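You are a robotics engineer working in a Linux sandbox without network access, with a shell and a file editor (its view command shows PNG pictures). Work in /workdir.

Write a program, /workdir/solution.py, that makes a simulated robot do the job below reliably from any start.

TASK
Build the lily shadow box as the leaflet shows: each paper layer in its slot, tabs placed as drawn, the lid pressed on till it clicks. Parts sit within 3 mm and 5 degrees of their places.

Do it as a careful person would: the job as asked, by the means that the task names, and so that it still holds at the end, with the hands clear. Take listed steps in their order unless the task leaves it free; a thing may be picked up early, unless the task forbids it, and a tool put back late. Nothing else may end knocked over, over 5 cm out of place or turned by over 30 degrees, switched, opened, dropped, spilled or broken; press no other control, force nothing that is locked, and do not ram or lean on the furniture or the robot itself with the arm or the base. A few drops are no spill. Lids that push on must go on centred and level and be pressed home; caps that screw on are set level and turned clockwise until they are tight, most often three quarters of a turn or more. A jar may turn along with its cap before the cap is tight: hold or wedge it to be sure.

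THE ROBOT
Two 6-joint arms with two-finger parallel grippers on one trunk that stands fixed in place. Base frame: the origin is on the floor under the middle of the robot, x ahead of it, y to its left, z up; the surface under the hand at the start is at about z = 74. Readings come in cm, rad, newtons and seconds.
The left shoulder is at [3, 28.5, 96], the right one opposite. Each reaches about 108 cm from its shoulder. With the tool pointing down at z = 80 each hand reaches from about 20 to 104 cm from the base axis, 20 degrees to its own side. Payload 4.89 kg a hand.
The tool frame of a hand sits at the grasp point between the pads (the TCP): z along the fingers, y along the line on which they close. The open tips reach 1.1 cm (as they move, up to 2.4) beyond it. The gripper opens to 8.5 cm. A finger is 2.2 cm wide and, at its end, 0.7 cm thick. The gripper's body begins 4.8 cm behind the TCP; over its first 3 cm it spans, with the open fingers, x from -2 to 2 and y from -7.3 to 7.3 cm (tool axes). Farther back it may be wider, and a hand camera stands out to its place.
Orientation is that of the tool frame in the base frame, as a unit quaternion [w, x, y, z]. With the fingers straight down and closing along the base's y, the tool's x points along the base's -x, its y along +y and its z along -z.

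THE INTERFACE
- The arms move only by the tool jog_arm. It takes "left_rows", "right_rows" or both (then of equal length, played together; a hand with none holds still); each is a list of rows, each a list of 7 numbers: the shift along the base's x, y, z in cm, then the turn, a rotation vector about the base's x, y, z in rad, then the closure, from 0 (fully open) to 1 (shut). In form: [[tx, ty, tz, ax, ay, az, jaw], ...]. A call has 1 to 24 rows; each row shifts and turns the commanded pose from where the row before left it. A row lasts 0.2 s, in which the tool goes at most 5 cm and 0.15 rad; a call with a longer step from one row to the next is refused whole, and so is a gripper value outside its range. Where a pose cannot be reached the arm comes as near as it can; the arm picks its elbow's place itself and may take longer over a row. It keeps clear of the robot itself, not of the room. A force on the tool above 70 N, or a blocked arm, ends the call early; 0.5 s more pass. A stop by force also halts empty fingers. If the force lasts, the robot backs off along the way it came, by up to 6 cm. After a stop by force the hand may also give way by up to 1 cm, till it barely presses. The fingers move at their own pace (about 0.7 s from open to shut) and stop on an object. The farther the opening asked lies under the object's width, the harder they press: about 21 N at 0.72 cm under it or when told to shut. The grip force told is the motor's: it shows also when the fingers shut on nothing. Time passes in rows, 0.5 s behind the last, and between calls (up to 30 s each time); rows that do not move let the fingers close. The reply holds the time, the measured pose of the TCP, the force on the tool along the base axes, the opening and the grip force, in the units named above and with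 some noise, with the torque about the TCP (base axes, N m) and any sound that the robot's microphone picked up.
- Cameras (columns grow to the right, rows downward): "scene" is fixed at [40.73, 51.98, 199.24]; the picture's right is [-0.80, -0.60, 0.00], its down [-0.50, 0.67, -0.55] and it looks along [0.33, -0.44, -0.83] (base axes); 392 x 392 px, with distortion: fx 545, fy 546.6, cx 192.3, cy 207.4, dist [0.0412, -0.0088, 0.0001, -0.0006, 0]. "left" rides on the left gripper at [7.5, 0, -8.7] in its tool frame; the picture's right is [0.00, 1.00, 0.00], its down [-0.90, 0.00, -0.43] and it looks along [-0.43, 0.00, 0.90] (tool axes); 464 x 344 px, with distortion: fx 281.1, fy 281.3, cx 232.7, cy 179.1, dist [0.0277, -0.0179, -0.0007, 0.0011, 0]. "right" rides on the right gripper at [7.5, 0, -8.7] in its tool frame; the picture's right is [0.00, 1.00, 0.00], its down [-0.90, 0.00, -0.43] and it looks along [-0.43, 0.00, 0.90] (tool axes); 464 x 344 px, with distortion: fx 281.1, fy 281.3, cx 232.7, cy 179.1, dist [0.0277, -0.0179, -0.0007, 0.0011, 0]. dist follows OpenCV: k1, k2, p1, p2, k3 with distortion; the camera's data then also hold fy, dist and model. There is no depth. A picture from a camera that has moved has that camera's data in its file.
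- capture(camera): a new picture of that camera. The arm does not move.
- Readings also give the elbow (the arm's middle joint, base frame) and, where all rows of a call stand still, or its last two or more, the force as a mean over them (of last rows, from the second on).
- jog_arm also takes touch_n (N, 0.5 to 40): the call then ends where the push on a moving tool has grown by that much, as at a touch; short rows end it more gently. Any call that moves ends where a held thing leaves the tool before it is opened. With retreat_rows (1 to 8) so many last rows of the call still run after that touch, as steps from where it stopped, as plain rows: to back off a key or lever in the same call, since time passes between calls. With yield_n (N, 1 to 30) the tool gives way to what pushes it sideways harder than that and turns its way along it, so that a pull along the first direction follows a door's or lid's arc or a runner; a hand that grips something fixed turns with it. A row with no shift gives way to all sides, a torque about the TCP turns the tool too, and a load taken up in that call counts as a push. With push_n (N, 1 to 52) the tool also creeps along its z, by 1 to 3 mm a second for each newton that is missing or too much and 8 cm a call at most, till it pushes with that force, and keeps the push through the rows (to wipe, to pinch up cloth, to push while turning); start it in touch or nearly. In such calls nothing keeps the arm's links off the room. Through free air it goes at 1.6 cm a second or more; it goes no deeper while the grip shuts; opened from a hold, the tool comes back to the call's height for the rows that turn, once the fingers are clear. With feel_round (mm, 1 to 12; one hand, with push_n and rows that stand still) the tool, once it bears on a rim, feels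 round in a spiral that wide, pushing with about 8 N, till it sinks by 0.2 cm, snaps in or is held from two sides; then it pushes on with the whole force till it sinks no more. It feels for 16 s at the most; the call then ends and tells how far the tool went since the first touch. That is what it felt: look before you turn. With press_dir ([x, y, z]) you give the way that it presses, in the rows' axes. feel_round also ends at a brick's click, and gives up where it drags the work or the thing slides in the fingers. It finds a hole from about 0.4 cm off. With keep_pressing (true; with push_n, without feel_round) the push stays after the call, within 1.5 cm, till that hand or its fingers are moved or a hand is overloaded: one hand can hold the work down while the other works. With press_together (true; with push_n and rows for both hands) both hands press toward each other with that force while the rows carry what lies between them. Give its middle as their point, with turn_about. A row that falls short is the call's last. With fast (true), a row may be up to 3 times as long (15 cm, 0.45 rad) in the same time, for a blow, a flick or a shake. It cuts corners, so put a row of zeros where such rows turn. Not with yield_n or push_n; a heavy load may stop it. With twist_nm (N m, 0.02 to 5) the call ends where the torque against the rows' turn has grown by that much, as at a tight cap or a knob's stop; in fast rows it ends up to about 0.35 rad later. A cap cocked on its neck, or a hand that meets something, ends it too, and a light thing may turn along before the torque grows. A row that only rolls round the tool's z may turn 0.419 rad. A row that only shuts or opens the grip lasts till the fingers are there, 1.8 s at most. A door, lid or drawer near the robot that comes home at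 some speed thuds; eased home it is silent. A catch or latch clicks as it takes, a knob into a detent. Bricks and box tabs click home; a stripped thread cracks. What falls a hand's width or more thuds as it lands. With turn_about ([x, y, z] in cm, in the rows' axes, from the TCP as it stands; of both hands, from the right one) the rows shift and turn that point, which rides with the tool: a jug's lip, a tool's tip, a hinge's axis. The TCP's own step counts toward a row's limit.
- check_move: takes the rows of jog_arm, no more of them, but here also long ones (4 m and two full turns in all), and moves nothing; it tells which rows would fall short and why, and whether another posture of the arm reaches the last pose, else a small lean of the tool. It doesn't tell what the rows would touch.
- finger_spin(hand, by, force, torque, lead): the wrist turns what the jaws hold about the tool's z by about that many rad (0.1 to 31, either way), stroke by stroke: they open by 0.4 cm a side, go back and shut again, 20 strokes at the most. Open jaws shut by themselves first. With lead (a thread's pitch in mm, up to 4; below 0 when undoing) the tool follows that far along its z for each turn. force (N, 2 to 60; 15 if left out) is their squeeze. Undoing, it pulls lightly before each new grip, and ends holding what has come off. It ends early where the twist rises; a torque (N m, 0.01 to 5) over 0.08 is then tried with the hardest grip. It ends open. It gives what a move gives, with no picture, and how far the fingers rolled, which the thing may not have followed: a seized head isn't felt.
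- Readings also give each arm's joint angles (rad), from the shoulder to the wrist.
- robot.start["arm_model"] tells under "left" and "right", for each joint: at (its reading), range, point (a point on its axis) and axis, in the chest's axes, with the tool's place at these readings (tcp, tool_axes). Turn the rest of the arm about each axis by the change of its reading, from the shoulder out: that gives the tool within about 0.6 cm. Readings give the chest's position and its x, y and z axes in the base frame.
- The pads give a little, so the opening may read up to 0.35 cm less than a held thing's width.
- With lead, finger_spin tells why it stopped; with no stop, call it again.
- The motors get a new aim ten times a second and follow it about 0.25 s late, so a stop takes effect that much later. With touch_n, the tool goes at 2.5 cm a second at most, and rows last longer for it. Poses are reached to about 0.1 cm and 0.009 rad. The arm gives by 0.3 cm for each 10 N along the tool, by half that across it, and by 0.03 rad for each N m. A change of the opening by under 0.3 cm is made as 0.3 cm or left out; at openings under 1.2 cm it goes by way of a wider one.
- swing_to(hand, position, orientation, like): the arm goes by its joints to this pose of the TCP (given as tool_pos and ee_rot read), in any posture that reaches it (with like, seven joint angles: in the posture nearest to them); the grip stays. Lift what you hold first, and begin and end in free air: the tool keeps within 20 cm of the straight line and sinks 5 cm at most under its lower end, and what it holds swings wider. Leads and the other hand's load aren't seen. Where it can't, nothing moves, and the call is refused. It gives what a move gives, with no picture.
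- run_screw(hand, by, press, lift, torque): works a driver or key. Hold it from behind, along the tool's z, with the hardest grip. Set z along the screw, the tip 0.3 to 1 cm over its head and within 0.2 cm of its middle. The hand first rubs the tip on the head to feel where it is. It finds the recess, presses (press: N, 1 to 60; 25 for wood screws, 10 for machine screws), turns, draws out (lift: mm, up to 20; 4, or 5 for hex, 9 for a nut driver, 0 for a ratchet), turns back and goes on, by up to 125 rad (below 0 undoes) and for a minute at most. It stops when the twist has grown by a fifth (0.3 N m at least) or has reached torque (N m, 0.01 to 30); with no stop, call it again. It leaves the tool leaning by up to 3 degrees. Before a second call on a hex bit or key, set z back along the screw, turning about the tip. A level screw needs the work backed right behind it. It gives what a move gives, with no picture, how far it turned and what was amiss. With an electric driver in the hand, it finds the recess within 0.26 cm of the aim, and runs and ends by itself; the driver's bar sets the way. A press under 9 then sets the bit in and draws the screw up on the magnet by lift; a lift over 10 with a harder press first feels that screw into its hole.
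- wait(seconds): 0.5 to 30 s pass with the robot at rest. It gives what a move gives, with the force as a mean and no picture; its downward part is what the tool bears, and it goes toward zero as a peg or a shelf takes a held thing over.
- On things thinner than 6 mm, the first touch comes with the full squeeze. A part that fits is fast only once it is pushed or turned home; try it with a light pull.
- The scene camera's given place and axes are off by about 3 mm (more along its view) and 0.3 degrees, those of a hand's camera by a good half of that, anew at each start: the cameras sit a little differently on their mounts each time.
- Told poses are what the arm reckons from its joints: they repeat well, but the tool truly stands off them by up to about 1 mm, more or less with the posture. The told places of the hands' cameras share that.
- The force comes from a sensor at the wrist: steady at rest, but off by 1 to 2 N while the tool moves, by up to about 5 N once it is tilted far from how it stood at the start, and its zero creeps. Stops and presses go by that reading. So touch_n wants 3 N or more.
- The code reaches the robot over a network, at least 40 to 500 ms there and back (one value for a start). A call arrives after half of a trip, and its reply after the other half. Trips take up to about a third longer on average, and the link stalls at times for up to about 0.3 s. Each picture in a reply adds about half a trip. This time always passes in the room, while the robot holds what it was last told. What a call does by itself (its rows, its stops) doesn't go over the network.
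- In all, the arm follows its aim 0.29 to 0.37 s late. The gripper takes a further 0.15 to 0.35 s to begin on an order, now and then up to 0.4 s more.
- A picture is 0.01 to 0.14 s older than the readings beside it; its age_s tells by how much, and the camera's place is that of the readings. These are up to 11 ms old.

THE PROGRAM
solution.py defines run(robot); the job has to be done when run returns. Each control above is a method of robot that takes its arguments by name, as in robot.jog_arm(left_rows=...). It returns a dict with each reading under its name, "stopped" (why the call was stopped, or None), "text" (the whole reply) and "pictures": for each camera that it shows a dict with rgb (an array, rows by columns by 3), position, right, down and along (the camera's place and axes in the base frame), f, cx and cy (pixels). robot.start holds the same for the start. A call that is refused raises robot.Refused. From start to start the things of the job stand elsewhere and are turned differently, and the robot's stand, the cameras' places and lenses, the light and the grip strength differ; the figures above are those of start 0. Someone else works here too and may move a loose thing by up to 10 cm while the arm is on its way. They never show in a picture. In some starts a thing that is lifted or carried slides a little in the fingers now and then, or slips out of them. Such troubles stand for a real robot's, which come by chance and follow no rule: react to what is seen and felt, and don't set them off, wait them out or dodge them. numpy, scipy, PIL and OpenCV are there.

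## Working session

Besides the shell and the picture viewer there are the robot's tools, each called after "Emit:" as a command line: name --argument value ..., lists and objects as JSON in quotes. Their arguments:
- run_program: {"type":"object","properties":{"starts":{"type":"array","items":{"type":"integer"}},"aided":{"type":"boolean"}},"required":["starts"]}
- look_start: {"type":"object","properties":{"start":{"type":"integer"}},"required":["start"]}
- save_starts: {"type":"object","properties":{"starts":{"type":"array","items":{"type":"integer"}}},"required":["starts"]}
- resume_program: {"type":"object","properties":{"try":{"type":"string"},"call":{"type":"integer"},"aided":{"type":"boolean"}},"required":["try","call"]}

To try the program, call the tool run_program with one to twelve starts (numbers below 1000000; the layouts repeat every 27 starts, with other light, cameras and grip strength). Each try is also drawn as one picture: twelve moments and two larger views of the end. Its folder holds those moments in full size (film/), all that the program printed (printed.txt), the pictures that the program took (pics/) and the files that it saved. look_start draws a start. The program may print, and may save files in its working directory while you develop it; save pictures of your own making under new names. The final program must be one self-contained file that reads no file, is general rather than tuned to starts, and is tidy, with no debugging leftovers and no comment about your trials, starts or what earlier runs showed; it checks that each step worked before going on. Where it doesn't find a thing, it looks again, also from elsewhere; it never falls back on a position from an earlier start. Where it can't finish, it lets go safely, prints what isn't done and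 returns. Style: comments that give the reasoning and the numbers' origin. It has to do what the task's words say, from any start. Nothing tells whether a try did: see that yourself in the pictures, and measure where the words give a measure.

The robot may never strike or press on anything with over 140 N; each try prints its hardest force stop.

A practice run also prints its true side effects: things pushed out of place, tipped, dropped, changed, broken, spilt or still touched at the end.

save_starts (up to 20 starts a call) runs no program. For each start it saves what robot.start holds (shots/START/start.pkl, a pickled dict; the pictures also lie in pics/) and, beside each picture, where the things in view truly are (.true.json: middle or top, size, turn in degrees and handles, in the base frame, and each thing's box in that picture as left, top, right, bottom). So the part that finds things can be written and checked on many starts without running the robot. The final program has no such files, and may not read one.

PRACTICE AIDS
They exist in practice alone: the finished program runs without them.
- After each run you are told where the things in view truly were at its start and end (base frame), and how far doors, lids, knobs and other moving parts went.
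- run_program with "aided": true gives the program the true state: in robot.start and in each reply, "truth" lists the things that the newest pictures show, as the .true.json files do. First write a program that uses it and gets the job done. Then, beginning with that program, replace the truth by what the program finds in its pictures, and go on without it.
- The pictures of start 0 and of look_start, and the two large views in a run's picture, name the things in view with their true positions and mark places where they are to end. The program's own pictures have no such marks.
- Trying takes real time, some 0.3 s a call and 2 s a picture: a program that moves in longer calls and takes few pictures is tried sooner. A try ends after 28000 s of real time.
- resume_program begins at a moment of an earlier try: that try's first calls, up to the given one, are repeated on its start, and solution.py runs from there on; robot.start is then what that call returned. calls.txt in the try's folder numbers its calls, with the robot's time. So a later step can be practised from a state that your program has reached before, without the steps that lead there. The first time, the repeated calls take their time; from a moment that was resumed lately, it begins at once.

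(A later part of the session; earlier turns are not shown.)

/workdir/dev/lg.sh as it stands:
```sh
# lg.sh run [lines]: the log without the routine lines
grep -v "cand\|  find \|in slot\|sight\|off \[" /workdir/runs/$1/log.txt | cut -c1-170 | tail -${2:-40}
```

```bash
cd /workdir; cat src/60_job*
```

```text
# ----------------------------------------------------------------------------------------------
# The job.
# ----------------------------------------------------------------------------------------------
SEATS = [pose(BAND_Z[1] * Z, turn * Z) for turn in (0, np.pi)]      # the lid on the box, either way round
LAYER_WITH_RACK, LID_WITH_BOX = 1.6, 3.5    # N; alone a layer reads 1.5 at most, the lid 2, and the box weighs 4.5


def at_seat_height(T):
    """Whether a lid at T is level and as high as on its seat. On the rim it would be 0.8 cm higher."""
    return T[2, 2] > 0.995 and abs(T[2, 3] - TABLE_Z - BAND_Z[1]) < 0.4


class Rack(Body):
    def __init__(self, T):
        super().__init__(rack_shape(range(4)), T, ON_TABLE)
        self.hand = "left" if T[1, 3] > 0 else "right"
        self.layers = {}                # name: the layer's pose in the rack's frame
        self.pulled = np.zeros(3)       # how far the robot has moved it

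    def contents(self):
        return [Body(LAYERS[name], self.T @ T, IN_RACK) for name, T in self.layers.items()]

    def reach(self, places, names, slant=1):
        """The reach to spare in lifting these layers out, with the rack at the places."""
        ways = np.array([T for name in names for T in out_of_rack(name, self.layers[name], slant)])
        return spare_reach(self.hand, on_table(places)[..., None, :, :] @ ways).min(axis=-1)


class Job:
    def __init__(self, robot):
        self.rig = Rig(robot)
        self.arms = self.rig.arms
        self.box = self.lid = self.table = None
        self.layer = None               # the one that is out of its rack and not yet home
        self.racks, self.built = [], []
        self.lid_fast = False           # it has clicked, or a pull has shown that it holds
        self.closed = False             # and it has been seen on its seat

    # ---- what stands where -------------------------------------------------------------------

    def free_arms(self):
        return {name: arm for name, arm in self.arms.items() if not arm.load}

    def bodies(self, but=None):
        """All that is on the table, without one thing and what it holds."""
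        held = [arm.load for arm in self.arms.values()]
        bodies = [part for part in (self.lid, self.layer) if part and part is not but and part not in held]
        if but is not self.box:
            bodies += [self.box, *self.layers_in_box()]
        return bodies + [body for rack in self.racks if rack is not but for body in (rack, *rack.contents())]

    def points(self, but=None):
        return np.concatenate([body.points for body in self.bodies(but)])

    def layers_in_box(self):
        return [Body(LAYERS[name], self.box.T @ in_box(name)) for name in self.built]

    def footprints(self, *things):
        return [(place_of(thing.T), RACK_HALF if thing in self.racks else BAND_HALF) for thing in things]

    def overview(self, higher=0):
        """Pictures of the whole table, two by each free hand."""
        views = []
        for arm in self.free_arms().values():
            arm.other.park()
            arm.set_opening(FULL_OPEN)
            for eye, target in (((58, 30, 120), (79, 28, TABLE_Z)), ((62, 8, 118), (86, 6, TABLE_Z))):
                eye = np.add(eye, (higher, -higher, higher))
                views.append(arm.look(looking(arm.name, eye * (1, arm.side, 1), np.multiply(target, (1, arm.side, 1)))))
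            arm.park()
        return views

    def look_round(self, point):
        """Four close pictures of a point, by the nearer free hand."""
        arm = max(self.free_arms().values(), key=lambda arm: arm.side * point[1])
        arm.other.park()
        eyes = point + [(-17, 0, 24), (-2, 17 * arm.side, 25), (9, 0, 28), (-2, -17 * arm.side, 25)]
        return [arm.look(looking(arm.name, eye, point), max(CLEAR_Z, point[2] + 16)) for eye in eyes]

    def survey(self):
        """Find everything, from further viewpoints if need be."""
        for arm in self.arms.values():
            arm.camera.mount = Guess(np.eye(4), MOUNT)
        views = []
        for higher in (0, 6, -5):
            views += self.overview(higher)
            if self.find_all(views):
                self.table = table_edges(views)
                log('table',self.table)
                for arm in self.arms.values():
                    arm.camera.mount = Guess(arm.camera.mount.T)
                return
        raise Trouble("the box, the lid and two racks with eight layers are not all to be seen")

    def find_all(self, views):
        area = pose((80, 0, TABLE_Z)), (22, 54), np.radians(np.arange(-180, 0, 5))
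        self.box = Body(box_shape(), search(box_shape(), views, *area)[0][1], ON_TABLE)
        self.lid = Part("lid", lid_shape(), search(lid_shape(), views, *area)[0][1], SEATS, lid_grips())
        self.racks = [Rack(T) for _, T in search(rack_shape(range(4)), views, *area, count=2, apart=14)]
        # Share the colours out among the places in the racks. The layers of a rack all face one way.
        slots = list(itertools.product(self.racks, range(4)))
        scores = np.array([[[search(LAYERS[name], views, rack.T @ in_rack(place) @ facing, (0.5, 0.5), [0])[0][0]
                             for facing in FACINGS] for name in TABS] for rack, place in slots])
        colours = linear_sum_assignment(-scores.max(axis=2))[1]
        scores = scores[range(8), colours].reshape(2, 4, 2)
        for (rack, place), colour in zip(slots, colours):
            facing = FACINGS[scores[self.racks.index(rack)].sum(axis=0).argmax()]
            rack.layers[list(TABS)[colour]] = in_rack(place) @ facing
        layers = [layer for rack in self.racks for layer in rack.contents()]
        fit(views, [self.box, self.lid, *self.racks], layers)
        self.face_window(views)
        return scores.max(axis=2).min() > 0.05 and all(b.support > FOUND for b in (self.box, self.lid, *self.racks))

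    def face_window(self, views):
        """The box looks alike from both ends, but for the window."""
        vote = window_in_front(views, self.box, self.bodies(but=self.box))
        log('window vote',vote)
        if vote < 0:
            self.box.place(self.box.T @ pose(turn=np.pi * Z), ON_TABLE)

    def find_again(self, thing, views, height=0):
        """Fit a thing where it last stood, level at that height over the table. Unless that is sure,
        also look for it near there, then farther off."""
        last, others = shifted(on_table(place_of(thing.T)), height * Z), self.bodies(but=thing)
        if thing in self.racks:
            thing.shape = rack_shape([round(T[1, 3] / RACK_PITCH + 1.5) for T in thing.layers.values()])

        def guesses():
            yield last
            for half in (13, 28):
                for _, T in search(thing.shape, views, last, (half, half), np.radians(np.arange(-80, 81, 5)), count=3):
                    if all(gap(T, rack.T)[0] > 10 for rack in self.racks if rack is not thing):
                        yield T

        best, support = last, FOUND
        for T in guesses():
            thing.place(T, ON_TABLE)
            held = thing.contents() if thing in self.racks else self.layers_in_box() if thing is self.box else []
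            fit(views, [thing], held + others)
            log('  find',self.nm(thing),place_of(thing.T),'moved %.2f'%gap(last,thing.T)[0],'sup %.2f seen %.0f'%(thing.support,thing.seen),self.err(thing))
            if thing.support > support and thing.seen > 100:
                best, support = thing.T, thing.support
            if support > SURE:
                break
        thing.place(best, ON_TABLE)
        return support > FOUND

    def locate(self, thing, arm):
        """Look at box or rack from where the hand is, else from above, else from all round.
        Returns whether it stands within 1 cm of where it was thought to."""
        last = thing.T
        if self.find_again(thing, [arm.look()]):
            return gap(last, thing.T)[0] < 1 and gap(last, thing.T)[1] < 0.1
        above = looking(arm.name, last[:3, 3] + (-16, 4 * arm.side, 42), last[:3, 3])
        if not (self.find_again(thing, [arm.look(above)]) or self.find_again(thing, self.overview())):
            raise Trouble("the box or a rack is no longer to be seen")
        return False

    def find_in_slot(self, layer, views):
        """Whether the layer stands in the free slots, either way round, straight or with its sides in
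        different ones; if so, it is placed there."""
        scenery = [self.box, *self.layers_in_box()]
        free = [in_box(name)[:3, 3] for name in TABS if name not in self.built]
        poses = [self.box.T @ frame((a + b) / 2, 2 * LAYER_HALF * X + b - a, Z) @ UPRIGHT @ facing for facing in FACINGS
                 for a, b in itertools.product(free, repeat=2) if np.linalg.norm(b - a) < 3.5 * SLOT_PITCH]
        bodies = [Body(layer.shape, T, (0.1, 0.1, 0.1, 0, 0, 0)) for T in poses
                  if tab_shows(layer.name, T, views, scenery) > TAB_SHOWS]
        for body in bodies:
            fit(views, [body], scenery, reaches=(2, 1.5))
            log('  in slot?',layer.name,'%.2f sup %.2f'%(tab_shows(layer.name, body.prior, views, scenery),body.support),self.off(layer,body.T),'yaw %.0f'%np.degrees(yaw_of(body.T)))
        found = [body for body in bodies if body.support > FOUND]
        if found:
            layer.place(max(found, key=lambda body: body.support).prior)
        return bool(found)

    def fit_fallen(self, part, views, middle, half):
        """Fit a part that may lie anyhow. Returns whether it was found, and where it is likeliest to be."""
        if part is self.layer and self.find_in_slot(part, views):
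            return True, part.middle
        scenery = self.bodies(but=part)
        solid = np.concatenate([body.points for body in scenery])
        options = []
        whites = [body for body in (self.box, self.lid) if body is not part]
        guesses = [part.T, *(self.box.T @ T for T in part.homes)]
        for score, T in search_space(part.shape, views, middle, half, scenery, whites, self.table, guesses):
            body = Body(part.shape, T, ANYHOW, T @ pose(part.shape.middle))
            fit(views, [body], scenery)
            # Nothing lies in the table, in another thing or in the box beside the slots, or hangs in the air.
            near = distances(part.shape.pieces, body.T, solid)
            sunk = TABLE_Z - body.points[over_table(body.points, self.table), 2].min(initial=np.inf)
            overlap = max((near < -0.12).sum() / 60 - 1, 0)     # a fit that is 2 mm off in a rail cuts 60 points
            possible = (-0.5 < near.min(initial=-sunk) < 0.7 and over_table(body.middle, self.table)
                        and distance([cuboid(BOX_INNER, (0, BOX_HEIGHT))], self.box.T, [body.middle]) > 0)
            log('     cand %.2f sup %.2f seen %.0f overlap %.1f'%(score,body.support,body.seen,overlap),possible,self.off(part,body.T))
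            # The leaflet's print offers edges and colours of all kinds: on it no fit counts, near it only a sure one.
            shows = body.seen > 60 and score > 0.02 and body.middle[0] < WORK_DEPTH + 8
            options.append(((score + body.support - overlap / 2) * (possible and shows), body, sunk))
        worth, body, sunk = max(options, key=lambda option: option[0])
        log('  fallen',part.name,'%.2f sup %.2f'%(worth,body.support),body.middle,self.off(part,body.T))
        found = worth > 0 and body.support > (FOUND if body.middle[0] < WORK_DEPTH else SURE)
        if found:
            part.place(shifted(body.T, max(sunk, 0) * Z))
        return found, (body if worth > 0.5 else part).middle

    def find_on_floor(self, layer):
        """Whether the layer is to be seen on the floor in front of the table, where it can only lie flat."""
        views, bodies = [], []
        for arm in self.free_arms().values():
            for eye, target in (((26, 26, 58), (46, 26, 0)), ((28, 6, 58), (46, 2, 0))):
                arm.move(looking(arm.name, np.multiply(eye, (1, arm.side, 1)), np.multiply(target, (1, arm.side, 1))))
                views.append(arm.look())
            arm.park()
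        for facing in FACINGS:
            floor = pose((46, 0, LAYER_THICK / 2)) @ facing
            for score, T in search(layer.shape, views, floor, (32, 55), np.radians(np.arange(0, 360, 6)), count=4):
                body = Body(layer.shape, T, ON_TABLE, T @ pose(layer.shape.middle))
                fit(views, [body])
                log('     floor %.2f sup %.2f seen %.0f'%(score,body.support,body.seen),self.off(layer,body.T),'yaw %.0f'%np.degrees(yaw_of(body.T)))
                bodies.append((score + body.support, body))
        _, body = max(bodies, key=lambda option: option[0])
        if body.support > FOUND:
            layer.place(body.T)
        return body.support > FOUND

    def find_fallen(self, part):
        """Look for a part near where it last was, then all over the table; first from afar, then closely."""
        area = part.middle[:2], (26, 26)
        part.place(shifted(part.T, (TABLE_Z + RACK_PLATE - part.points[:, 2].min()) * Z))
        views = []
        for higher in (0, 6, -5):
            views += self.overview(higher)
            for thing in (self.box, *self.racks):
                self.find_again(thing, views)
            _, spot = self.fit_fallen(part, views, *area)
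            views += self.look_round(spot)
            found, _ = self.fit_fallen(part, views, *area)
            if found and (np.linalg.norm(part.middle - spot) < 8 or higher):
                return
            if not found and part is self.layer and self.find_on_floor(part):
                return
            area = (self.table[0] + 24, 0), (28, 64)
        raise Trouble(f"the {part} is nowhere to be seen")

    def confirm(self, part, views):
        """Whether a part is where it is thought to be; its pose is refined by the views."""
        part.place(part.T, NEARLY, part.T @ pose(part.shape.middle))
        fit(views, [part], self.bodies(but=part), reaches=(5, 4, 3, 2, 1.5, 1.5))
        log('  confirm',part.name,'%.2f %.0f'%(part.support,part.seen),part.change,self.off(part,part.T))
        return part.support > FOUND - 0.1

    def sight(self, arm, others=(), earlier=()):
        """Fit the arm's load, and other things, in new pictures of both hands and any earlier ones, and
        take the grip as it now is. The load may have swung between the pads, so several angles are
        tried. Returns whether the load was made out."""
        views, part, fits = [*earlier, arm.look(), arm.other.look()], arm.load, []
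        if arm.dropped:
            raise Lost
        places = [on_table(place_of(thing.T)) for thing in others]
        scenery = [body for body in self.bodies() if body not in others]
        spread = IN_HAND if arm.grip.working else ANYHOW
        for swing in (0, 0.12, -0.12, 0.25, -0.25, 0.4, -0.4):
            part.place(arm.T @ pose(turn=swing * Y) @ inverse(arm.grip.T), spread, arm.T)
< truncated lines 263-455 >
... path, grips, lift):
        """Move box or rack along the path, as far as one grip allows. Returns how far it went."""
        hand, grip, count = plan_slide(self.free_arms(), grips, path, self.points(but=thing))
        arm = self.arms[hand]
        log('slide',self.nm(thing),hand,count,len(path),path[0],path[-1])
        arm.other.park()
        arm.set_opening(grip.thickness + PLAY + 0.4)
        arm.travel(raised(hand, backed(thing.T @ grip.T, 16)))
        arm.move(backed(thing.T @ grip.T, 6), shift=2, touch_n=8)
        in_place = self.locate(thing, arm)
        before = place_of(thing.T)
        if in_place and arm.grasp(thing, grip):
            poses = [shifted(T, lift * Z) @ grip.T for T in [thing.T, *on_table(path[1:count])]]
            arm.follow(poses, touch_n=20)
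            arm.move(shifted(arm.T, (poses[-1][2, 3] - lift - arm.T[2, 3]) * Z), shift=0.3)
            thing.place(arm.T @ inverse(grip.T), ON_TABLE)
            arm.release(play=PLAY + 0.4 + grip.thickness - arm.width, back=6)
            self.locate(thing, arm)
        if arm.T[2, 3] < CLEAR_Z:
            arm.move(raised(hand, backed(arm.T, 10)))
        moved = place_of(thing.T) - before
        return np.array([*moved[:2], wrap(moved[2])])

    def clear_lid(self, zones):
        """Set the lid aside if it lies in one of the zones ([(place, half)]), or anyhow but flat on the table."""
        for _ in range(6):
            flat = self.lid.T[2, 2] > 0.99 and self.lid.T[2, 3] < TABLE_Z + 0.5
            if self.closed or flat and min(apart(place_of(self.lid.T), LID_HALF, *zone) for zone in zones) > 1.4:
                return
            # A rack that is yet to be pulled nearer needs room for that, and for the hand at its side.
            later = [(place_of(rack.T) - (3, 0, 0), np.add(RACK_HALF, (7, 3))) for rack in self.racks
                     if rack.layers and rack.reach(place_of(rack.T), rack.layers) < 1]
            try:
                arm = self.fetch(self.lid)
                self.set_down(arm, zones + later)
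                if self.find_again(self.lid, [arm.look()]):
                    continue
            except Lost:
                self.let_go()
            self.find_fallen(self.lid)
        raise Trouble("the lid can't be got out of the way")

    def box_reach(self, places, both):
        """The reach to spare with the parts that are yet to go in over their homes: for one hand, and for
        the layers' own side. It is better if both reach, as either may have to bring a part that has fallen."""
        over = {name: shifted(in_box(name), (RIM_RISE + 2.5) * Z) @ tab_grips(name)[0].T
                for name in TABS if name not in self.built}
        over["lid"], boxes = shifted(SEATS[0], 3 * Z) @ self.lid.grips[0].T, on_table(places)
        spares = np.min([[posture(hand, boxes @ T).spare + 1 for hand in SIDE] for T in over.values()], axis=0)
        own = [spare_reach(rack.hand, boxes @ over[name]) for rack in self.racks for name in rack.layers]
        return np.min([spares.min(axis=0) if both else spares.max(axis=0), *own], axis=0)

    def bring_box(self):
        """Draw the box to where the hands reach it. With layers in it, it is moved only if it has to be."""
        grips = [grip for grip in box_grips() if all(
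            distance(reaching(grip), grip.T, apply(in_box(name), LAYERS[name].points)) > 0 for name in self.built)]
        for _ in range(6):
            start, racks = place_of(self.box.T), self.footprints(*self.racks)
            for both in [False] if self.built else [True, False]:
                if self.box_reach(start, both) > 1.3 and abs(np.cos(start[2])) < 0.6:
                    return
                path = plan_box(start, lambda places: self.box_reach(places, both), racks, self.table)
                if path is not None:
                    break
            else:
                break
            if self.lid not in [arm.load for arm in self.arms.values()]:
                self.clear_lid([(place, BAND_HALF) for place in path[::-2]] + [(path[-1], np.add(BAND_HALF, 2))])
            self.slide(self.box, path, grips, lift=0.5)
        raise Trouble("the box can't be brought within reach")

    def pull_rack(self, rack, path):
        self.clear_lid([(place, RACK_HALF) for place in path[::-2]])
        outer = [grip for grip in rack_grips() if (rack.T @ grip.T)[1, 2] * SIDE[rack.hand] < 0]
        rack.pulled += self.slide(rack, path, outer, lift=0)

    def bring_rack(self, rack, name):
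        """If the layer is out of reach, pull the rack so near that all in it are within."""
        for _ in range(5):
            start = place_of(rack.T)
            if rack.reach(start, [name]) > 0.7:
                return
            others = self.footprints(self.box, *(other for other in self.racks if other is not rack))
            self.pull_rack(rack, plan_drag(start, lambda places: rack.reach(places, rack.layers), others, self.table))
        raise Trouble("a rack can't be brought within reach")

    def put_rack_back(self, rack):
        for _ in range(4):
            if np.hypot(*rack.pulled[:2]) < 2 and abs(rack.pulled[2]) < 0.2:
                return
            start = place_of(rack.T)
            self.pull_rack(rack, fine_path(start, start - rack.pulled))
        raise Trouble("a rack is not back in its place")

    # ---- building ----------------------------------------------------------------------------

    def watch_pose(self, arm):
        """From here a hand sees the rim and, between its open fingers, the face of what is held over it."""
        middle = self.box.T[:3, 3] + BOX_HEIGHT * Z
        return looking(arm.name, middle + (-26, 7 * arm.side, 16), middle + 3 * Z)

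    def calibrate(self):
        """Fit the cameras' mounts to the box as seen with the wrists rolled to several angles."""
        views = []
        for arm in self.arms.values():
            arm.other.park()
            arm.set_opening(FULL_OPEN)
            arm.camera.mount = Guess(np.eye(4), MOUNT)
            for sign in (1, -1):
                views.append(arm.look(raised(arm.name, self.box.T @ frame((2 * sign, 0, 26), sign * X, -Z))))
            views.append(arm.look(self.watch_pose(arm)))
        found = self.find_again(self.box, views)
        for arm in self.arms.values():
            arm.camera.mount = Guess(arm.camera.mount.T)
        if not found:
            raise Trouble("the box is not where it was put")
        self.face_window(views)

    def hold_over_box(self, arm, T):
        """Carry the load to T in the box's frame, and sight both. If the box has been moved, follow it."""
        watcher = arm.other
        for _ in range(4):
            watcher.park()
            self.go(arm, raised(arm.name, self.box.T @ T @ arm.grip.T), margin=2)
            watcher.set_opening(FULL_OPEN)
            watcher.travel(self.watch_pose(watcher))
            last = self.box.T
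            self.sight_over_box(arm)
            if self.box.support > FOUND and gap(last, self.box.T)[0] < 1:
                return
            self.box.place(last)
            self.locate(self.box, watcher)
            self.bring_box()
            if not arm.load:
                raise Lost
        raise Trouble("the box doesn't stay in its place")

    def off_home(self, layer, T):
        """How far a layer at T is from home, along its own axes, at its worst corners."""
        corners = all_of(*np.transpose(layer.shape.solids[0]))
        off = apply(inverse(self.box.T @ layer.homes[0]) @ T, corners) - corners
        return off[np.abs(off).argmax(axis=0), range(3)]

    def is_home(self, layer):
        """Whether both hands' cameras, from where they are, show the layer's tab in its place."""
        views = [arm.look() for arm in self.arms.values()]
        if not self.find_again(self.box, views):
            return False
        shows = tab_shows(layer.name, self.box.T @ layer.homes[0], views, [self.box, *self.layers_in_box()])
        log('  home?',layer.name,'%.2f'%shows,self.off(layer,self.box.T @ layer.homes[0]))
        return shows > TAB_SHOWS

    def take_from_rack(self, rack, name):
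        """Returns the arm that has lifted the layer out of its rack."""
        grip = tab_grips(name)[0]
        for _ in range(6):
            self.bring_rack(rack, name)
            arm = self.arms[rack.hand]
            arm.other.park()
            arm.set_opening(grip.thickness + PLAY + 0.4)
            arm.travel(raised(arm.name, backed(rack.T @ rack.layers[name] @ grip.T, 4)))
            if self.locate(rack, arm):
                break
        else:
            raise Trouble("a rack doesn't stay in its place")
        slant = next((slant for slant in (0, 0.3, 0.6) if rack.reach(place_of(rack.T), [name], slant) > 0.7), 1)
        way = [rack.T @ T for T in out_of_rack(name, rack.layers[name], slant)]
        self.layer = Part(name, LAYERS[name], rack.T @ rack.layers.pop(name), [in_box(name)], layer_grips(name))
        if not arm.grasp(self.layer, grip):
            raise Lost
        arm.load, arm.grip = self.layer, grip
        log('took',name,slant,arm.width)
        arm.move(way[1], shift=1)
        arm.move(way[2], shift=3)
        return arm

    def insert_layer(self, arm):
        """Bring the layer's foot over its slot, feel it in, look whether it is in the right one, and
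        lower it till it stands."""
        layer, home = arm.load, arm.load.homes[0]

        def over(rise):
            return self.box.T @ shifted(home, rise * Z) @ arm.grip.T

        def off():
            return self.off_home(layer, arm.load_pose)

        self.hold_over_box(arm, shifted(home, (RIM_RISE + 3.9) * Z))
        for _ in range(6):
            arm.move(over(RIM_RISE + 2.5))
            arm.move(over(RIM_RISE + 0.6), shift=1, touch_n=5)
            self.sight_over_box(arm)
            for _ in range(5):
                log('    off',off())
                if abs(off()[0]) < 0.06 and abs(off()[2]) < 0.1:
                    break
                arm.move(over(RIM_RISE + 0.6), touch_n=8)
            arm.move(shifted(arm.T, -2.2 * Z), shift=0.3, touch_n=5)
            log('    entered',off(),arm.force)
            self.sight_over_box(arm)
            if off()[1] < RIM_RISE - 0.8 and abs(off()[2]) < 0.35:
                break
            arm.move(shifted(arm.T, (RIM_RISE + 1 - off()[1]) * Z), shift=1)
        else:
            raise Lost
        arm.other.move(backed(arm.other.T, 11))
        for _ in range(4):
            arm.move(over(-0.15), shift=0.6, touch_n=6)
            log('    down',off(),arm.force)
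            if off()[1] < 0.3:
                break
        layer.place(arm.load_pose)
        arm.release(play=0.9, back=8)
        arm.set_opening(FULL_OPEN)

    def build_in(self, name):
        rack = next(rack for rack in self.racks if name in rack.layers)
        for _ in range(7):
            with contextlib.suppress(Lost):
                arm = self.fetch(self.layer, RIM_RISE + 2) if self.layer else self.take_from_rack(rack, name)
                self.insert_layer(arm)
                if self.is_home(self.layer):
                    break
            self.let_go()
            self.find_fallen(self.layer)
            if np.abs(self.off_home(self.layer, self.layer.T)).max() < 0.4:
                break
        else:
            raise Trouble(f"the {name} layer doesn't go into its slot")
        self.built.append(name)
        self.layer = None

    def press_lid(self, arm):
        """Set the lid on the box, centred and level, and press it till it clicks."""
        seat = max(SEATS, key=lambda T: min(self.reach_over(arm.name, T @ arm.grip.T, 3.5), 2)
                   - 0.1 * abs(posture(arm.name, self.box.T @ T @ arm.grip.T).roll - posture(arm.name, arm.T).roll))

        def over(rise):
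            return self.box.T @ shifted(seat, rise * Z) @ arm.grip.T

        def height():
            return arm.T[2, 3] - over(0)[2, 3]

        self.hold_over_box(arm, shifted(seat, 4.7 * Z))
        for push in (25, 30, 35, 35):       # it snaps at about 15 N
            arm.move(over(3))
            for _ in range(3):
                arm.move(over(1.3), shift=1, touch_n=5)
                self.sight_over_box(arm)
            arm.move(over(1.3))
            for _ in range(3):
                if height() > 0.35:
                    arm.move(over(-0.2), shift=0.3, touch_n=6)
            log('  lid touch',height(),arm.force)
            if height() < 0.5:              # else it stands on the rim, 0.8 cm up
                with contextlib.suppress(Lost):     # the lid may be fast even if its handle has slid
                    arm.jog(np.zeros((10, 6)), push_n=push, press_dir=[0, 0, -1])
                heard = any(sound in self.rig.reply["text"] for sound in ("snap", "click"))
                self.lid_fast = heard or self.lid_holds(arm)
                log('  lid pressed',height(),arm.force,heard,self.lid_fast)
            if self.lid_fast:
                self.lid.place(self.box.T @ seat)
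                arm.release(play=3, back=8)
                arm.set_opening(FULL_OPEN)
                return

    def lid_holds(self, arm):
        """A light pull: a lid that is fast takes the box along."""
        start = arm.T
        arm.move(shifted(start, 0.9 * Z), shift=0.3)
        weight = arm.weigh()
        arm.move(shifted(start, 0.4 * Z), shift=0.3, touch_n=10)
        return weight > LID_WITH_BOX

    def lid_shows_on(self, views):
        """Whether the views show the lid on its seat. The box is hard to see under it, but nothing else
        holds it at that height."""
        found = self.find_again(self.lid, views, BAND_Z[1]) and self.confirm(self.lid, views)
        log('  home? lid',found,'%.2f %.2f'%(self.lid.support,self.lid.T[2, 3] - TABLE_Z - BAND_Z[1]))
        return found and self.lid.support > SURE and at_seat_height(self.lid.T)

    def close_lid(self):
        for _ in range(7):
            self.lid_fast = False
            with contextlib.suppress(Lost):
                self.press_lid(self.fetch(self.lid, 3))
            if self.lid_fast and (self.lid_shows_on([arm.look() for arm in self.arms.values()])
                                  or self.lid_shows_on(self.overview())):
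                break
            self.let_go()
            self.find_fallen(self.lid)
        else:
            raise Trouble("the lid doesn't go on")
        self.closed = True

    def build(self):
        self.survey()
        self.bring_box()
        self.calibrate()
        for name in TABS:
            self.build_in(name)
        self.close_lid()
        for rack in self.racks:
            self.put_rack_back(rack)


def run(robot):
    job = Job(robot)
    try:
        job.build()
    except (Trouble, robot.Refused) as trouble:
        left = [f"{name} layer" for name in TABS if name not in job.built] + ["lid"] * (not job.closed)
        print(f"Not done: {trouble}. Not in place: {', '.join(left) or 'no part'}.")
    job.let_go()
```

```bash
cd /workdir; sed -n 255,460p src/60_job.py
```

```text
        views, part, fits = [*earlier, arm.look(), arm.other.look()], arm.load, []
        if arm.dropped:
            raise Lost
        places = [on_table(place_of(thing.T)) for thing in others]
        scenery = [body for body in self.bodies() if body not in others]
        spread = IN_HAND if arm.grip.working else ANYHOW
        for swing in (0, 0.12, -0.12, 0.25, -0.25, 0.4, -0.4):
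            part.place(arm.T @ pose(turn=swing * Y) @ inverse(arm.grip.T), spread, arm.T)
            for thing, T in zip(others, places):
                thing.place(T, ON_TABLE)
            fit(views, [part, *others], scenery)
            fits.append((part.support, part.T))
            log('  sight',part.name,swing,'%.2f'%part.support,['%.2f'%t.support for t in others],part.change,self.off(part,part.T))
            if part.support > SURE:
                break
        support, T = max(fits, key=lambda option: option[0])
        found = support > FOUND
        if found and support < SURE and part is self.layer:
            found = sideways_support(part.shape, T, views, [*scenery, *others]) < support + 0.12
            log('  not sideways',found)
        if found:
            arm.grip = arm.grip._replace(T=inverse(T) @ arm.T)
        part.place(arm.load_pose)
        return found

    def sight_over_box(self, arm):
        if not self.sight(arm, [self.box]):
            raise Lost

    # ---- carrying layers and the lid, and getting them back when they have fallen ------------

    def go(self, arm, goal, margin=1.5):
        """Up, across and down to the goal, at the least height at which hand and load clear all else.
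        Where the way down is narrow, it is felt."""
        if arm.dropped:
            raise Lost
        other, solids = arm.other, gripper_solids(arm.width)
        points = [self.points(), apply(other.T, gripper_skin(round(other.width)))]
        points = np.concatenate(points + ([apply(other.load_pose, other.load.shape.points)] if other.load else []))

        def clear(T):
            return (arm_clearance(arm.name, solids, T, points) > margin
                    and (not arm.load or clearance(arm.load.shape.solids, T @ inverse(arm.grip.T), points) > margin))

        for height in np.arange(min(arm.T[2, 3], goal[2, 3]) if arm.load else CLEAR_Z, 116, 0.7):
            over = [raised(arm.name, T, height) for T in (arm.T, goal)]
            if all(map(clear, line(arm.name, *over, 1.5, 0.1))):
                break
        else:
            log('  go: no clear height')
            over = [raised(arm.name, T, 108) for T in (arm.T, goal)]
        if all(map(clear, line(arm.name, over[1], goal, 1.5, 0.1))):
            arm.move(*over, goal, shift=3)
        else:
            log('  go: felt')
            arm.move(*over, shift=3)
            arm.move(goal, shift=3, touch_n=15)

    def rake(self, arm, T, way):
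        """Press the shut finger tips on a part at T, and draw it along."""
        arm.other.park()
        arm.set_opening(0)
        self.go(arm, shifted(T, 4 * Z))
        arm.move(T, shift=0.5, touch_n=8)
        arm.jog(np.outer([0] * 8 + [1 / 16] * 16, [*way, 0, 0, 0]), push_n=10, press_dir=[0, 0, -1])
        log('  raked',arm.T[:3,3],arm.force)
        arm.move(raised(arm.name, arm.T, CLEAR_Z))

    def try_grip(self, arm, part, grip):
        """Returns whether the arm has got hold of the part and has eased it free."""
        arm.other.park()
        arm.set_opening(grip.thickness + PLAY)
        self.go(arm, backed(part.T @ grip.T, 6))
        idle = arm.weigh()
        if self.confirm(part, [arm.look()]) and arm.grasp(part, grip, 0.1 if grip.working else 0.35):
            arm.load, arm.grip = part, grip
            # A layer that leans in a rail can jam there, and the lid may be fast already: the weight tells.
            stands = part is self.layer and abs(part.T[2, 2]) < 0.2
            if stands:
                part.place(straightened(part))
                arm.move(part.T @ grip.T, shift=0.5, touch_n=12)
            start, free = arm.T, plan_lift(arm.name, part, grip, self.points())
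            arm.move(free, shift=0.8, turn=0.08, touch_n=12)
            weight = arm.weigh() - idle
            log('  lift',*step(start,free),arm.width,'stands',stands,'weight %.1f'%weight)
            self.lid_fast = part is self.lid and at_seat_height(part.T) and weight > LID_WITH_BOX
            if gap(arm.T, free)[0] < 0.5 and not (self.lid_fast or stands and weight > LAYER_WITH_RACK):
                return True
            arm.move(start, shift=0.8, turn=0.08, touch_n=8)
            arm.release()
        log('  PICK FAILED',arm.width)
        arm.move(raised(arm.name, arm.T, CLEAR_Z + 6))
        return False

    def pick_up(self, part, works):
        """Returns the arm that holds the part, taken as it lay or after it was drawn to a better place."""
        failed, ways = [], []
        for _ in range(12):
            hands, points = self.free_arms(), self.points(but=part)
            cost, hand, grip = plan_pick(part, hands, works, points, failed)
            rake = cost > AWKWARD and plan_rake(part, hands, works, points, self.table, cost - 6 - 2 * len(ways), ways)
            if rake:
                log('  rake: cost %.1f'%cost,rake[0],rake[1][:3,3],rake[2],'lean %.2f'%lean(rake[1]))
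                ways.append(rake[2])
                self.rake(self.arms[rake[0]], *rake[1:])
            elif hand:
                log('  pick',part.name,hand,'thick',grip.thickness,'drawback %.1f cost %.1f'%(grip.drawback,cost),grip.T[:3,3],'lean %.2f'%lean(part.T@grip.T))
                failed.append(part.T @ grip.T)
                if self.try_grip(self.arms[hand], part, grip):
                    return self.arms[hand]
                if self.lid_fast:
                    raise Lost
            elif below_table(part.T):
                raise Trouble(f"the {part} lies on the floor, out of reach")
            self.find_fallen(part)
        raise Trouble(f"the {part} can't be picked up")

    def hand_over(self, giver, works):
        part, taker = giver.load, giver.other
        if taker.load:
            raise Lost
        T, grip = plan_hand_over(giver, works, self.points(), self.table)
        log('  hand over',apply(T,part.shape.middle),'lean %.2f %.2f'%(lean(T@giver.grip.T),lean(T@grip.T)),'to',grip.thickness,'%.1f'%grip.drawback,grip.working)
        taker.park()
        self.go(giver, T @ giver.grip.T)
        # From their grips both hands may see a layer edge-on, so the taker first looks from aside.
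        middle = apply(T, part.shape.middle)
        taker.set_opening(FULL_OPEN)
        views = [taker.look(looking(taker.name, middle + (x, y * taker.side, z), middle), 107)
                 for x, y, z in ((-22, 15, 11), (6, 24, 15))]
        taker.set_opening(grip.thickness + PLAY + 0.6)
        self.go(taker, backed(T @ grip.T, 12))
        self.sight(giver, earlier=views)        # if it isn't made out, the grip as planned has to do
        taker.move(backed(part.T @ grip.T, 4), shift=2, touch_n=10)
        if not taker.grasp(part, grip):
            log('  HAND OVER FAILED',taker.width)
            raise Lost
        taker.load, taker.grip = part, grip
        giver.release(back=12)
        giver.park()
        return taker

    def fetch(self, part, rise=None):
        """Get a part that lies anyhow into a working grip; with a rise, into one that reaches so far over
        its home. Returns the arm."""

        def works(hand, grip):
            reaches = (self.reach_over(hand, home @ grip.T, rise) for home in part.homes)
            return grip.working and (rise is None or max(reaches) > 0.3)

        arm = self.pick_up(part, works)
        for _ in range(4):
            if works(arm.name, arm.grip):
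                return arm
            arm = self.hand_over(arm, works)
        raise Lost

    def reach_over(self, hand, T, rise):
        return spare_reach(hand, self.box.T @ shifted(T, rise * Z))

    def set_down(self, arm, zones=()):
        """Put the load on a free part of the table, the tool straight down, and let it go."""
        part, tool = arm.load, frame((0, 0, 0), X, -Z)
        points = apply(tool @ inverse(arm.grip.T), part.shape.points)
        tool[:3, 3] = -np.array([*(points.min(axis=0) + points.max(axis=0))[:2] / 2, points[:, 2].min()])
        half = LID_HALF if part is self.lid and arm.grip.working else (9, 9)     # anything else will tip over
        standing = self.footprints(self.box, *self.racks, *([] if part is self.lid else [self.lid]))
        start = np.array([*apply(arm.load_pose, part.shape.middle)[:2], yaw_of(arm.T)])
        goals = on_table(plan_set_down(arm.name, tool, start, half, standing, list(zones), self.table)) @ tool
        solids, others = gripper_solids(arm.width + 3), self.points()
        goal = next((T for T in goals if arm_clearance(arm.name, solids, T, others, floor=0) > 1.4), goals[0])
        log('  set down',part.name,goal[:3,3])
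        arm.other.park()
        self.go(arm, shifted(goal, 2 * Z), margin=2.5)
        for _ in range(2):
            if arm.T[2, 3] > goal[2, 3] + 0.2:
                arm.move(goal, shift=0.5, touch_n=6)
        part.place(arm.load_pose)
        arm.release(play=3, back=8)

    def let_go(self):
        """Empty both hands: what is still held is set down."""
        self.rig.call("wait", seconds=1)
        for arm in self.arms.values():
            if arm.load and not arm.dropped:
                with contextlib.suppress(Lost):
                    if not arm.other.load:
                        arm.other.release(back=10)
                    self.set_down(arm)
            if arm.load:
                log('LOST',arm.load.name,arm.T[:3,3])
                arm.load.place(arm.load_pose)
            if arm.load or arm.closure == 1:
                arm.release(play=3, back=3)
        for arm in self.arms.values():
            arm.move(raised(arm.name, arm.T, CLEAR_Z + 10))
            arm.park()

    # ---- making room: the arms reach only the near part of the table from straight above -----

    def slide(self, thing, path, grips, lift):
        """Move box or rack along the path, as far as one grip allows. Returns how far it went."""
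        hand, grip, count = plan_slide(self.free_arms(), grips, path, self.points(but=thing))
        arm = self.arms[hand]
        log('slide',self.nm(thing),hand,count,len(path),path[0],path[-1])
        arm.other.park()
```

```bash
cd /workdir; cat src/40_arm.py; sh dev/lg.sh 037_start1000 2000 | sed -n 69,81p | cut -c1-250
```

```text
# ----------------------------------------------------------------------------------------------
# The arms. Link lengths are those of robot.start["arm_model"]; the two arms mirror each other.
# ----------------------------------------------------------------------------------------------
SIDE = {"left": 1.0, "right": -1.0}
ARM_BASE, UPPER_ARM, FOREARM, WRIST_ASIDE, WRIST_LINK, TOOL_LENGTH = (6.0, 42.0, 96.0), 42.5, 39.2, 13.4, 10.0, 24.2
WRIST_RADIUS = 6.5
ROLL_LIMIT = 2.95       # the last joint ends at 3.05
FULL_OPEN = 8.5
CAMERA = frame((7.5, 0, -8.7), Y, (-0.43, 0, 0.90))     # a hand's camera in its tool frame
CLEAR_Z = 96.0          # an empty hand at this height passes 5 cm over the tabs

Posture = namedtuple("Posture", "spare roll joints")


class Trouble(Exception):
    """Something that keeps the job from going on."""


class Lost(Exception):
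    """A thing has left the fingers, or it is no longer known how it lies in them."""


def posture(hand, T):
    """For tool poses, elbow up: the reach to spare (cm, below 0 if out of reach), the last joint's
    angle, and where the three joints of the wrist are."""
    side, z = SIDE[hand], T[..., :3, 2]
    wrist = T[..., :3, 3] - TOOL_LENGTH * z
    wx, wy, wz = np.moveaxis(wrist - np.multiply(ARM_BASE, (1, side, 1)), -1, 0)
    out = np.sqrt(np.maximum(wx ** 2 + wy ** 2 - WRIST_ASIDE ** 2, 1e-6))
    heading = np.arctan2(wy, wx) + side * np.arctan2(WRIST_ASIDE, out)
    c, s = np.cos(heading), np.sin(heading)
    # The wrist's link is square to the tool and lies in the arm's plane.
    pitch = np.arctan2(z[..., 0] * c + z[..., 1] * s, -z[..., 2])
    link = np.stack([np.cos(pitch) * c, np.cos(pitch) * s, np.sin(pitch)], -1)
    span = np.hypot(out - WRIST_LINK * np.cos(pitch), wz - WRIST_LINK * np.sin(pitch))
    roll = -side * np.arctan2((link * T[..., :3, 1]).sum(-1), -(link * T[..., :3, 0]).sum(-1))
    inner = wrist - WRIST_LINK * link
    joints = np.stack([wrist, inner, inner + side * WRIST_ASIDE * np.stack([-s, c, 0 * c], -1)], -2)
    return Posture(UPPER_ARM + FOREARM - span, roll, joints)


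def spare_reach(hand, T):
    """The reach to spare at tool poses; -99 where the wrist can't roll that far."""
    spare, roll, _ = posture(hand, np.asarray(T))
    return np.where(np.abs(roll) < ROLL_LIMIT, spare, -99)


def toward_shoulder(hand, point):
    return unit([*(np.multiply(ARM_BASE, (1, SIDE[hand], 1)) - point)[:2], 0])


def raised(hand, T, height=0):
    """The pose at that height at least, drawn toward the shoulder as far as the reach needs."""
    T = shifted(T, max(height - T[2, 3], 0) * Z)
    inward = toward_shoulder(hand, T[:3, 3])
    for _ in range(80):
        if posture(hand, T).spare < 0.3:
            T = shifted(T, 0.5 * inward)
    return T


def line(hand, start, goal, shift, turn):
    """Poses along a straight line, eased at both ends. The last joint is run from its angle at the
    start to that at the goal, so the wrist never tries to roll through its stop."""
    side, rolls = SIDE[hand], [posture(hand, T).roll for T in (start, goal)]
    bare = [T @ pose(turn=side * roll * Z) for T, roll in zip((start, goal), rolls)]
    way, swing = step(*bare)
    angle = np.linalg.norm(swing) + abs(rolls[1] - rolls[0])
    count = int(1.25 * max(np.linalg.norm(way) / shift, angle / turn)) + 1
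    poses = []
    for t in np.linspace(0, 1, count + 1)[1:]:
        t = 0.5 * t + 0.5 * t * t * (3 - 2 * t)
        T = pose(turn=t * swing) @ bare[0] @ pose(turn=-side * (rolls[0] + t * (rolls[1] - rolls[0])) * Z)
        T[:3, 3] = start[:3, 3] + t * way
        poses.append(T)
    return poses


def past_table(hand, start, goal):
    """The stages of a way from the floor to the table's top, or back; none for other ways. They lie
    so near to the robot that a layer in the hand passes the table's edge."""
    if below_table(start) == below_table(goal):
        return []
    stages = [frame((38, 14 * SIDE[hand], z), -X, -Z) for z in (30, 106)]
    return stages if below_table(start) else stages[::-1]


def backed(T, by):
    """The tool's pose drawn back along its fingers."""
    return T @ pose((0, 0, -by))


def lean(T):
    """Angle between a tool and straight down."""
    return np.arccos(np.clip(-T[..., 2, 2], -1, 1))


def looking(hand, eye, target):
    """Tool pose from which the camera looks at the target, with the fingers above it. The camera is
    at eye, or as much nearer to the shoulder as the reach needs."""
    eyes = eye + np.arange(50)[:, None] * toward_shoulder(hand, eye)
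    poses = np.array([frame(eye, Y, target - eye) @ inverse(CAMERA) for eye in eyes])
    return poses[np.argmax(posture(hand, poses).spare > 0.3)]


class Arm:
    def __init__(self, rig, name):
        self.rig, self.name, self.side = rig, name, SIDE[name]
        self.camera, self.closure = Camera(), 0.0
        self.load = self.grip = None        # the part that it carries, and how it holds that

    @property
    def T(self):
        w, x, y, z = self.rig.reply[self.name + "_ee_rot"]
        return pose(self.rig.reply[self.name + "_tool_pos"], Rotation.from_quat([x, y, z, w]).as_rotvec())

    @property
    def width(self):
        return self.rig.reply[self.name + "_grip_width"]

    @property
    def force(self):
        return np.array(self.rig.reply[self.name + "_contact_force"])

    @property
    def other(self):
        return next(arm for arm in self.rig.arms.values() if arm is not self)

    @property
    def load_pose(self):
        return self.T @ inverse(self.grip.T)

    def look(self, goal=None, height=CLEAR_Z):
        """A picture from where the hand is, or from the goal."""
        if goal is not None:
            self.travel(goal, height)
        picture = self.rig.robot.capture(camera=self.name)["pictures"][self.name]
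        return View(picture, self.camera, [(arm.T, arm.width) for arm in self.rig.arms.values()])

    def jog(self, rows, **options):
        """Play rows of shift and turn; returns why they were stopped, or None."""
        rows = [[*map(float, row), self.closure] for row in rows]
        for first in range(0, len(rows), 24):
            stopped = self.rig.call("jog_arm", **{self.name + "_rows": rows[first:first + 24]}, **options)["stopped"]
            if stopped and "left the tool" in stopped and (self.load or self.other.load):
                raise Lost
            if stopped:
                return stopped
        return None

    def follow(self, poses, **options):
        """Go through the poses, one a row, and come to rest. Returns why the arm was stopped, or None."""
        poses = [self.T, *poses, poses[-1]]
        return self.jog([np.concatenate(step(a, b)) for a, b in zip(poses, poses[1:])], **options)

    def move(self, *goals, shift=4.5, turn=0.14, **options):
        """Go in straight lines through the goals, by at most `shift` cm and `turn` rad a row."""
        poses = [self.T]
        for goal in goals:
            for stage in [*past_table(self.name, poses[-1], goal), goal]:
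                poses += line(self.name, poses[-1], stage, shift, turn)
        return self.follow(poses[1:], **options)

    def travel(self, goal, height=CLEAR_Z, **options):
        """Up to the height, across, and down to the goal. Returns why the arm was stopped, or None."""
        over = [raised(self.name, T, height) for T in (self.T, goal) if T[2, 3] < height - 0.2]
        return self.move(*over, goal, **options)

    def park(self):
        """Out of the other arm's way and the cameras' view. A load stays over the table."""
        goal = frame((72 if self.load else 52, 42 * self.side, 110), -X, -Z)
        if gap(self.T, goal)[0] > 1:
            self.travel(goal, 107 if self.load else CLEAR_Z)

    def set_opening(self, width):
        closure = float(np.clip(1 - width / FULL_OPEN, 0, 1))
        if closure != self.closure:
            self.closure = closure
            self.jog(np.zeros((1, 6)))
            self.jog(np.zeros((2, 6)))

    def weigh(self):
        """The downward force on the tool, as a mean at rest."""
        self.jog(np.zeros((4, 6)))
        return -self.force[2]

    def grasp(self, part, grip, beyond=0.1):
        """Feel the way to the grip, or so far beyond, and shut on the part; if that fails, back off again."""
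        back, opening, goal = self.T, FULL_OPEN * (1 - self.closure), part.T @ grip.T

        def short():
            return (goal - self.T)[:3, 3] @ goal[:3, 2]

        for _ in range(2):      # the force sensor's noise can pass for a touch
            if short() > 0.15:
                self.move(backed(goal, -beyond), shift=1, touch_n=6)
        if short() < 0.4:
            self.set_opening(0)
            if abs(self.width - grip.thickness) < 0.15 + 0.05 * grip.thickness:
                return True
            self.set_opening(opening)
        self.move(back, shift=2)
        return False

    @property
    def dropped(self):
        return self.load is not None and self.width < 0.4 * self.grip.thickness

    def release(self, play=1.6, back=5):
        """Open by so much, and draw the fingers off what they held."""
        self.load = self.grip = None
        self.set_opening(self.width + play)
        self.move(raised(self.name, backed(self.T, back)), shift=2)


class Rig:
    """The robot with its latest readings."""

    def __init__(self, robot):
        self.robot, self.reply = robot, robot.start
        self.arms = {name: Arm(self, name) for name in SIDE}

    def call(self, control, **arguments):
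        self.reply = getattr(self.robot, control)(**arguments)
        return self.reply


268      floor 0.67 sup 0.42 seen 431 ERR [ 2.57 -6.67  0.02] tilt 90/90 yaw 21
268      floor 0.58 sup 0.43 seen 472 ERR [-3.66 -1.46  0.02] tilt 90/90 yaw -159
268   pick blue left thick 0.9 drawback 3.0 cost 8.2 [-3.3  -2.25  2.23] lean 0.00
270   go: felt
275    [left hand out of reach, approached as far as the arm can: row 23 (row 23: joint 2 at its end (1 is at the shoulder); short by 0.8 cm and 0.07 rad)]
276    [left hand out of reach, approached as far as the arm can: row 1 (row 1: joint 2 at its end (1 is at the shoulder); short by 1.1 cm and 0.122 rad)]
278   confirm blue 0.94 389 [ 0.11 -0.06  0.02  0.02 -0.    0.  ] ERR [ 0.1  -0.06  0.06] tilt 89/90
279    [left hand out of reach, approached as far as the arm can: row 1 (row 1: joint 2 at its end (1 is at the shoulder); short by 0.4 cm and 0.017 rad)]
280    [left hand out of reach, approached as far as the arm can: row 1 (row 1: joint 2 at its end (1 is at the shoulder); short by 0.4 cm and 0.017 rad)]
281   PICK FAILED 2.68
296   fallen blue 0.00 sup 0.38 [59.62 28.56 92.22] ERR [24.82 18.06 92.02] tilt 102/90
305   fallen blue 0.00 sup 0.35 [58.69 26.99 93.06] ERR [23.89 16.49 92.86] tilt 76/90
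321      floor 1.21 sup 0.96 seen 1022 ERR [-0.   -0.05  0.03] tilt 90/90 yaw 21
```

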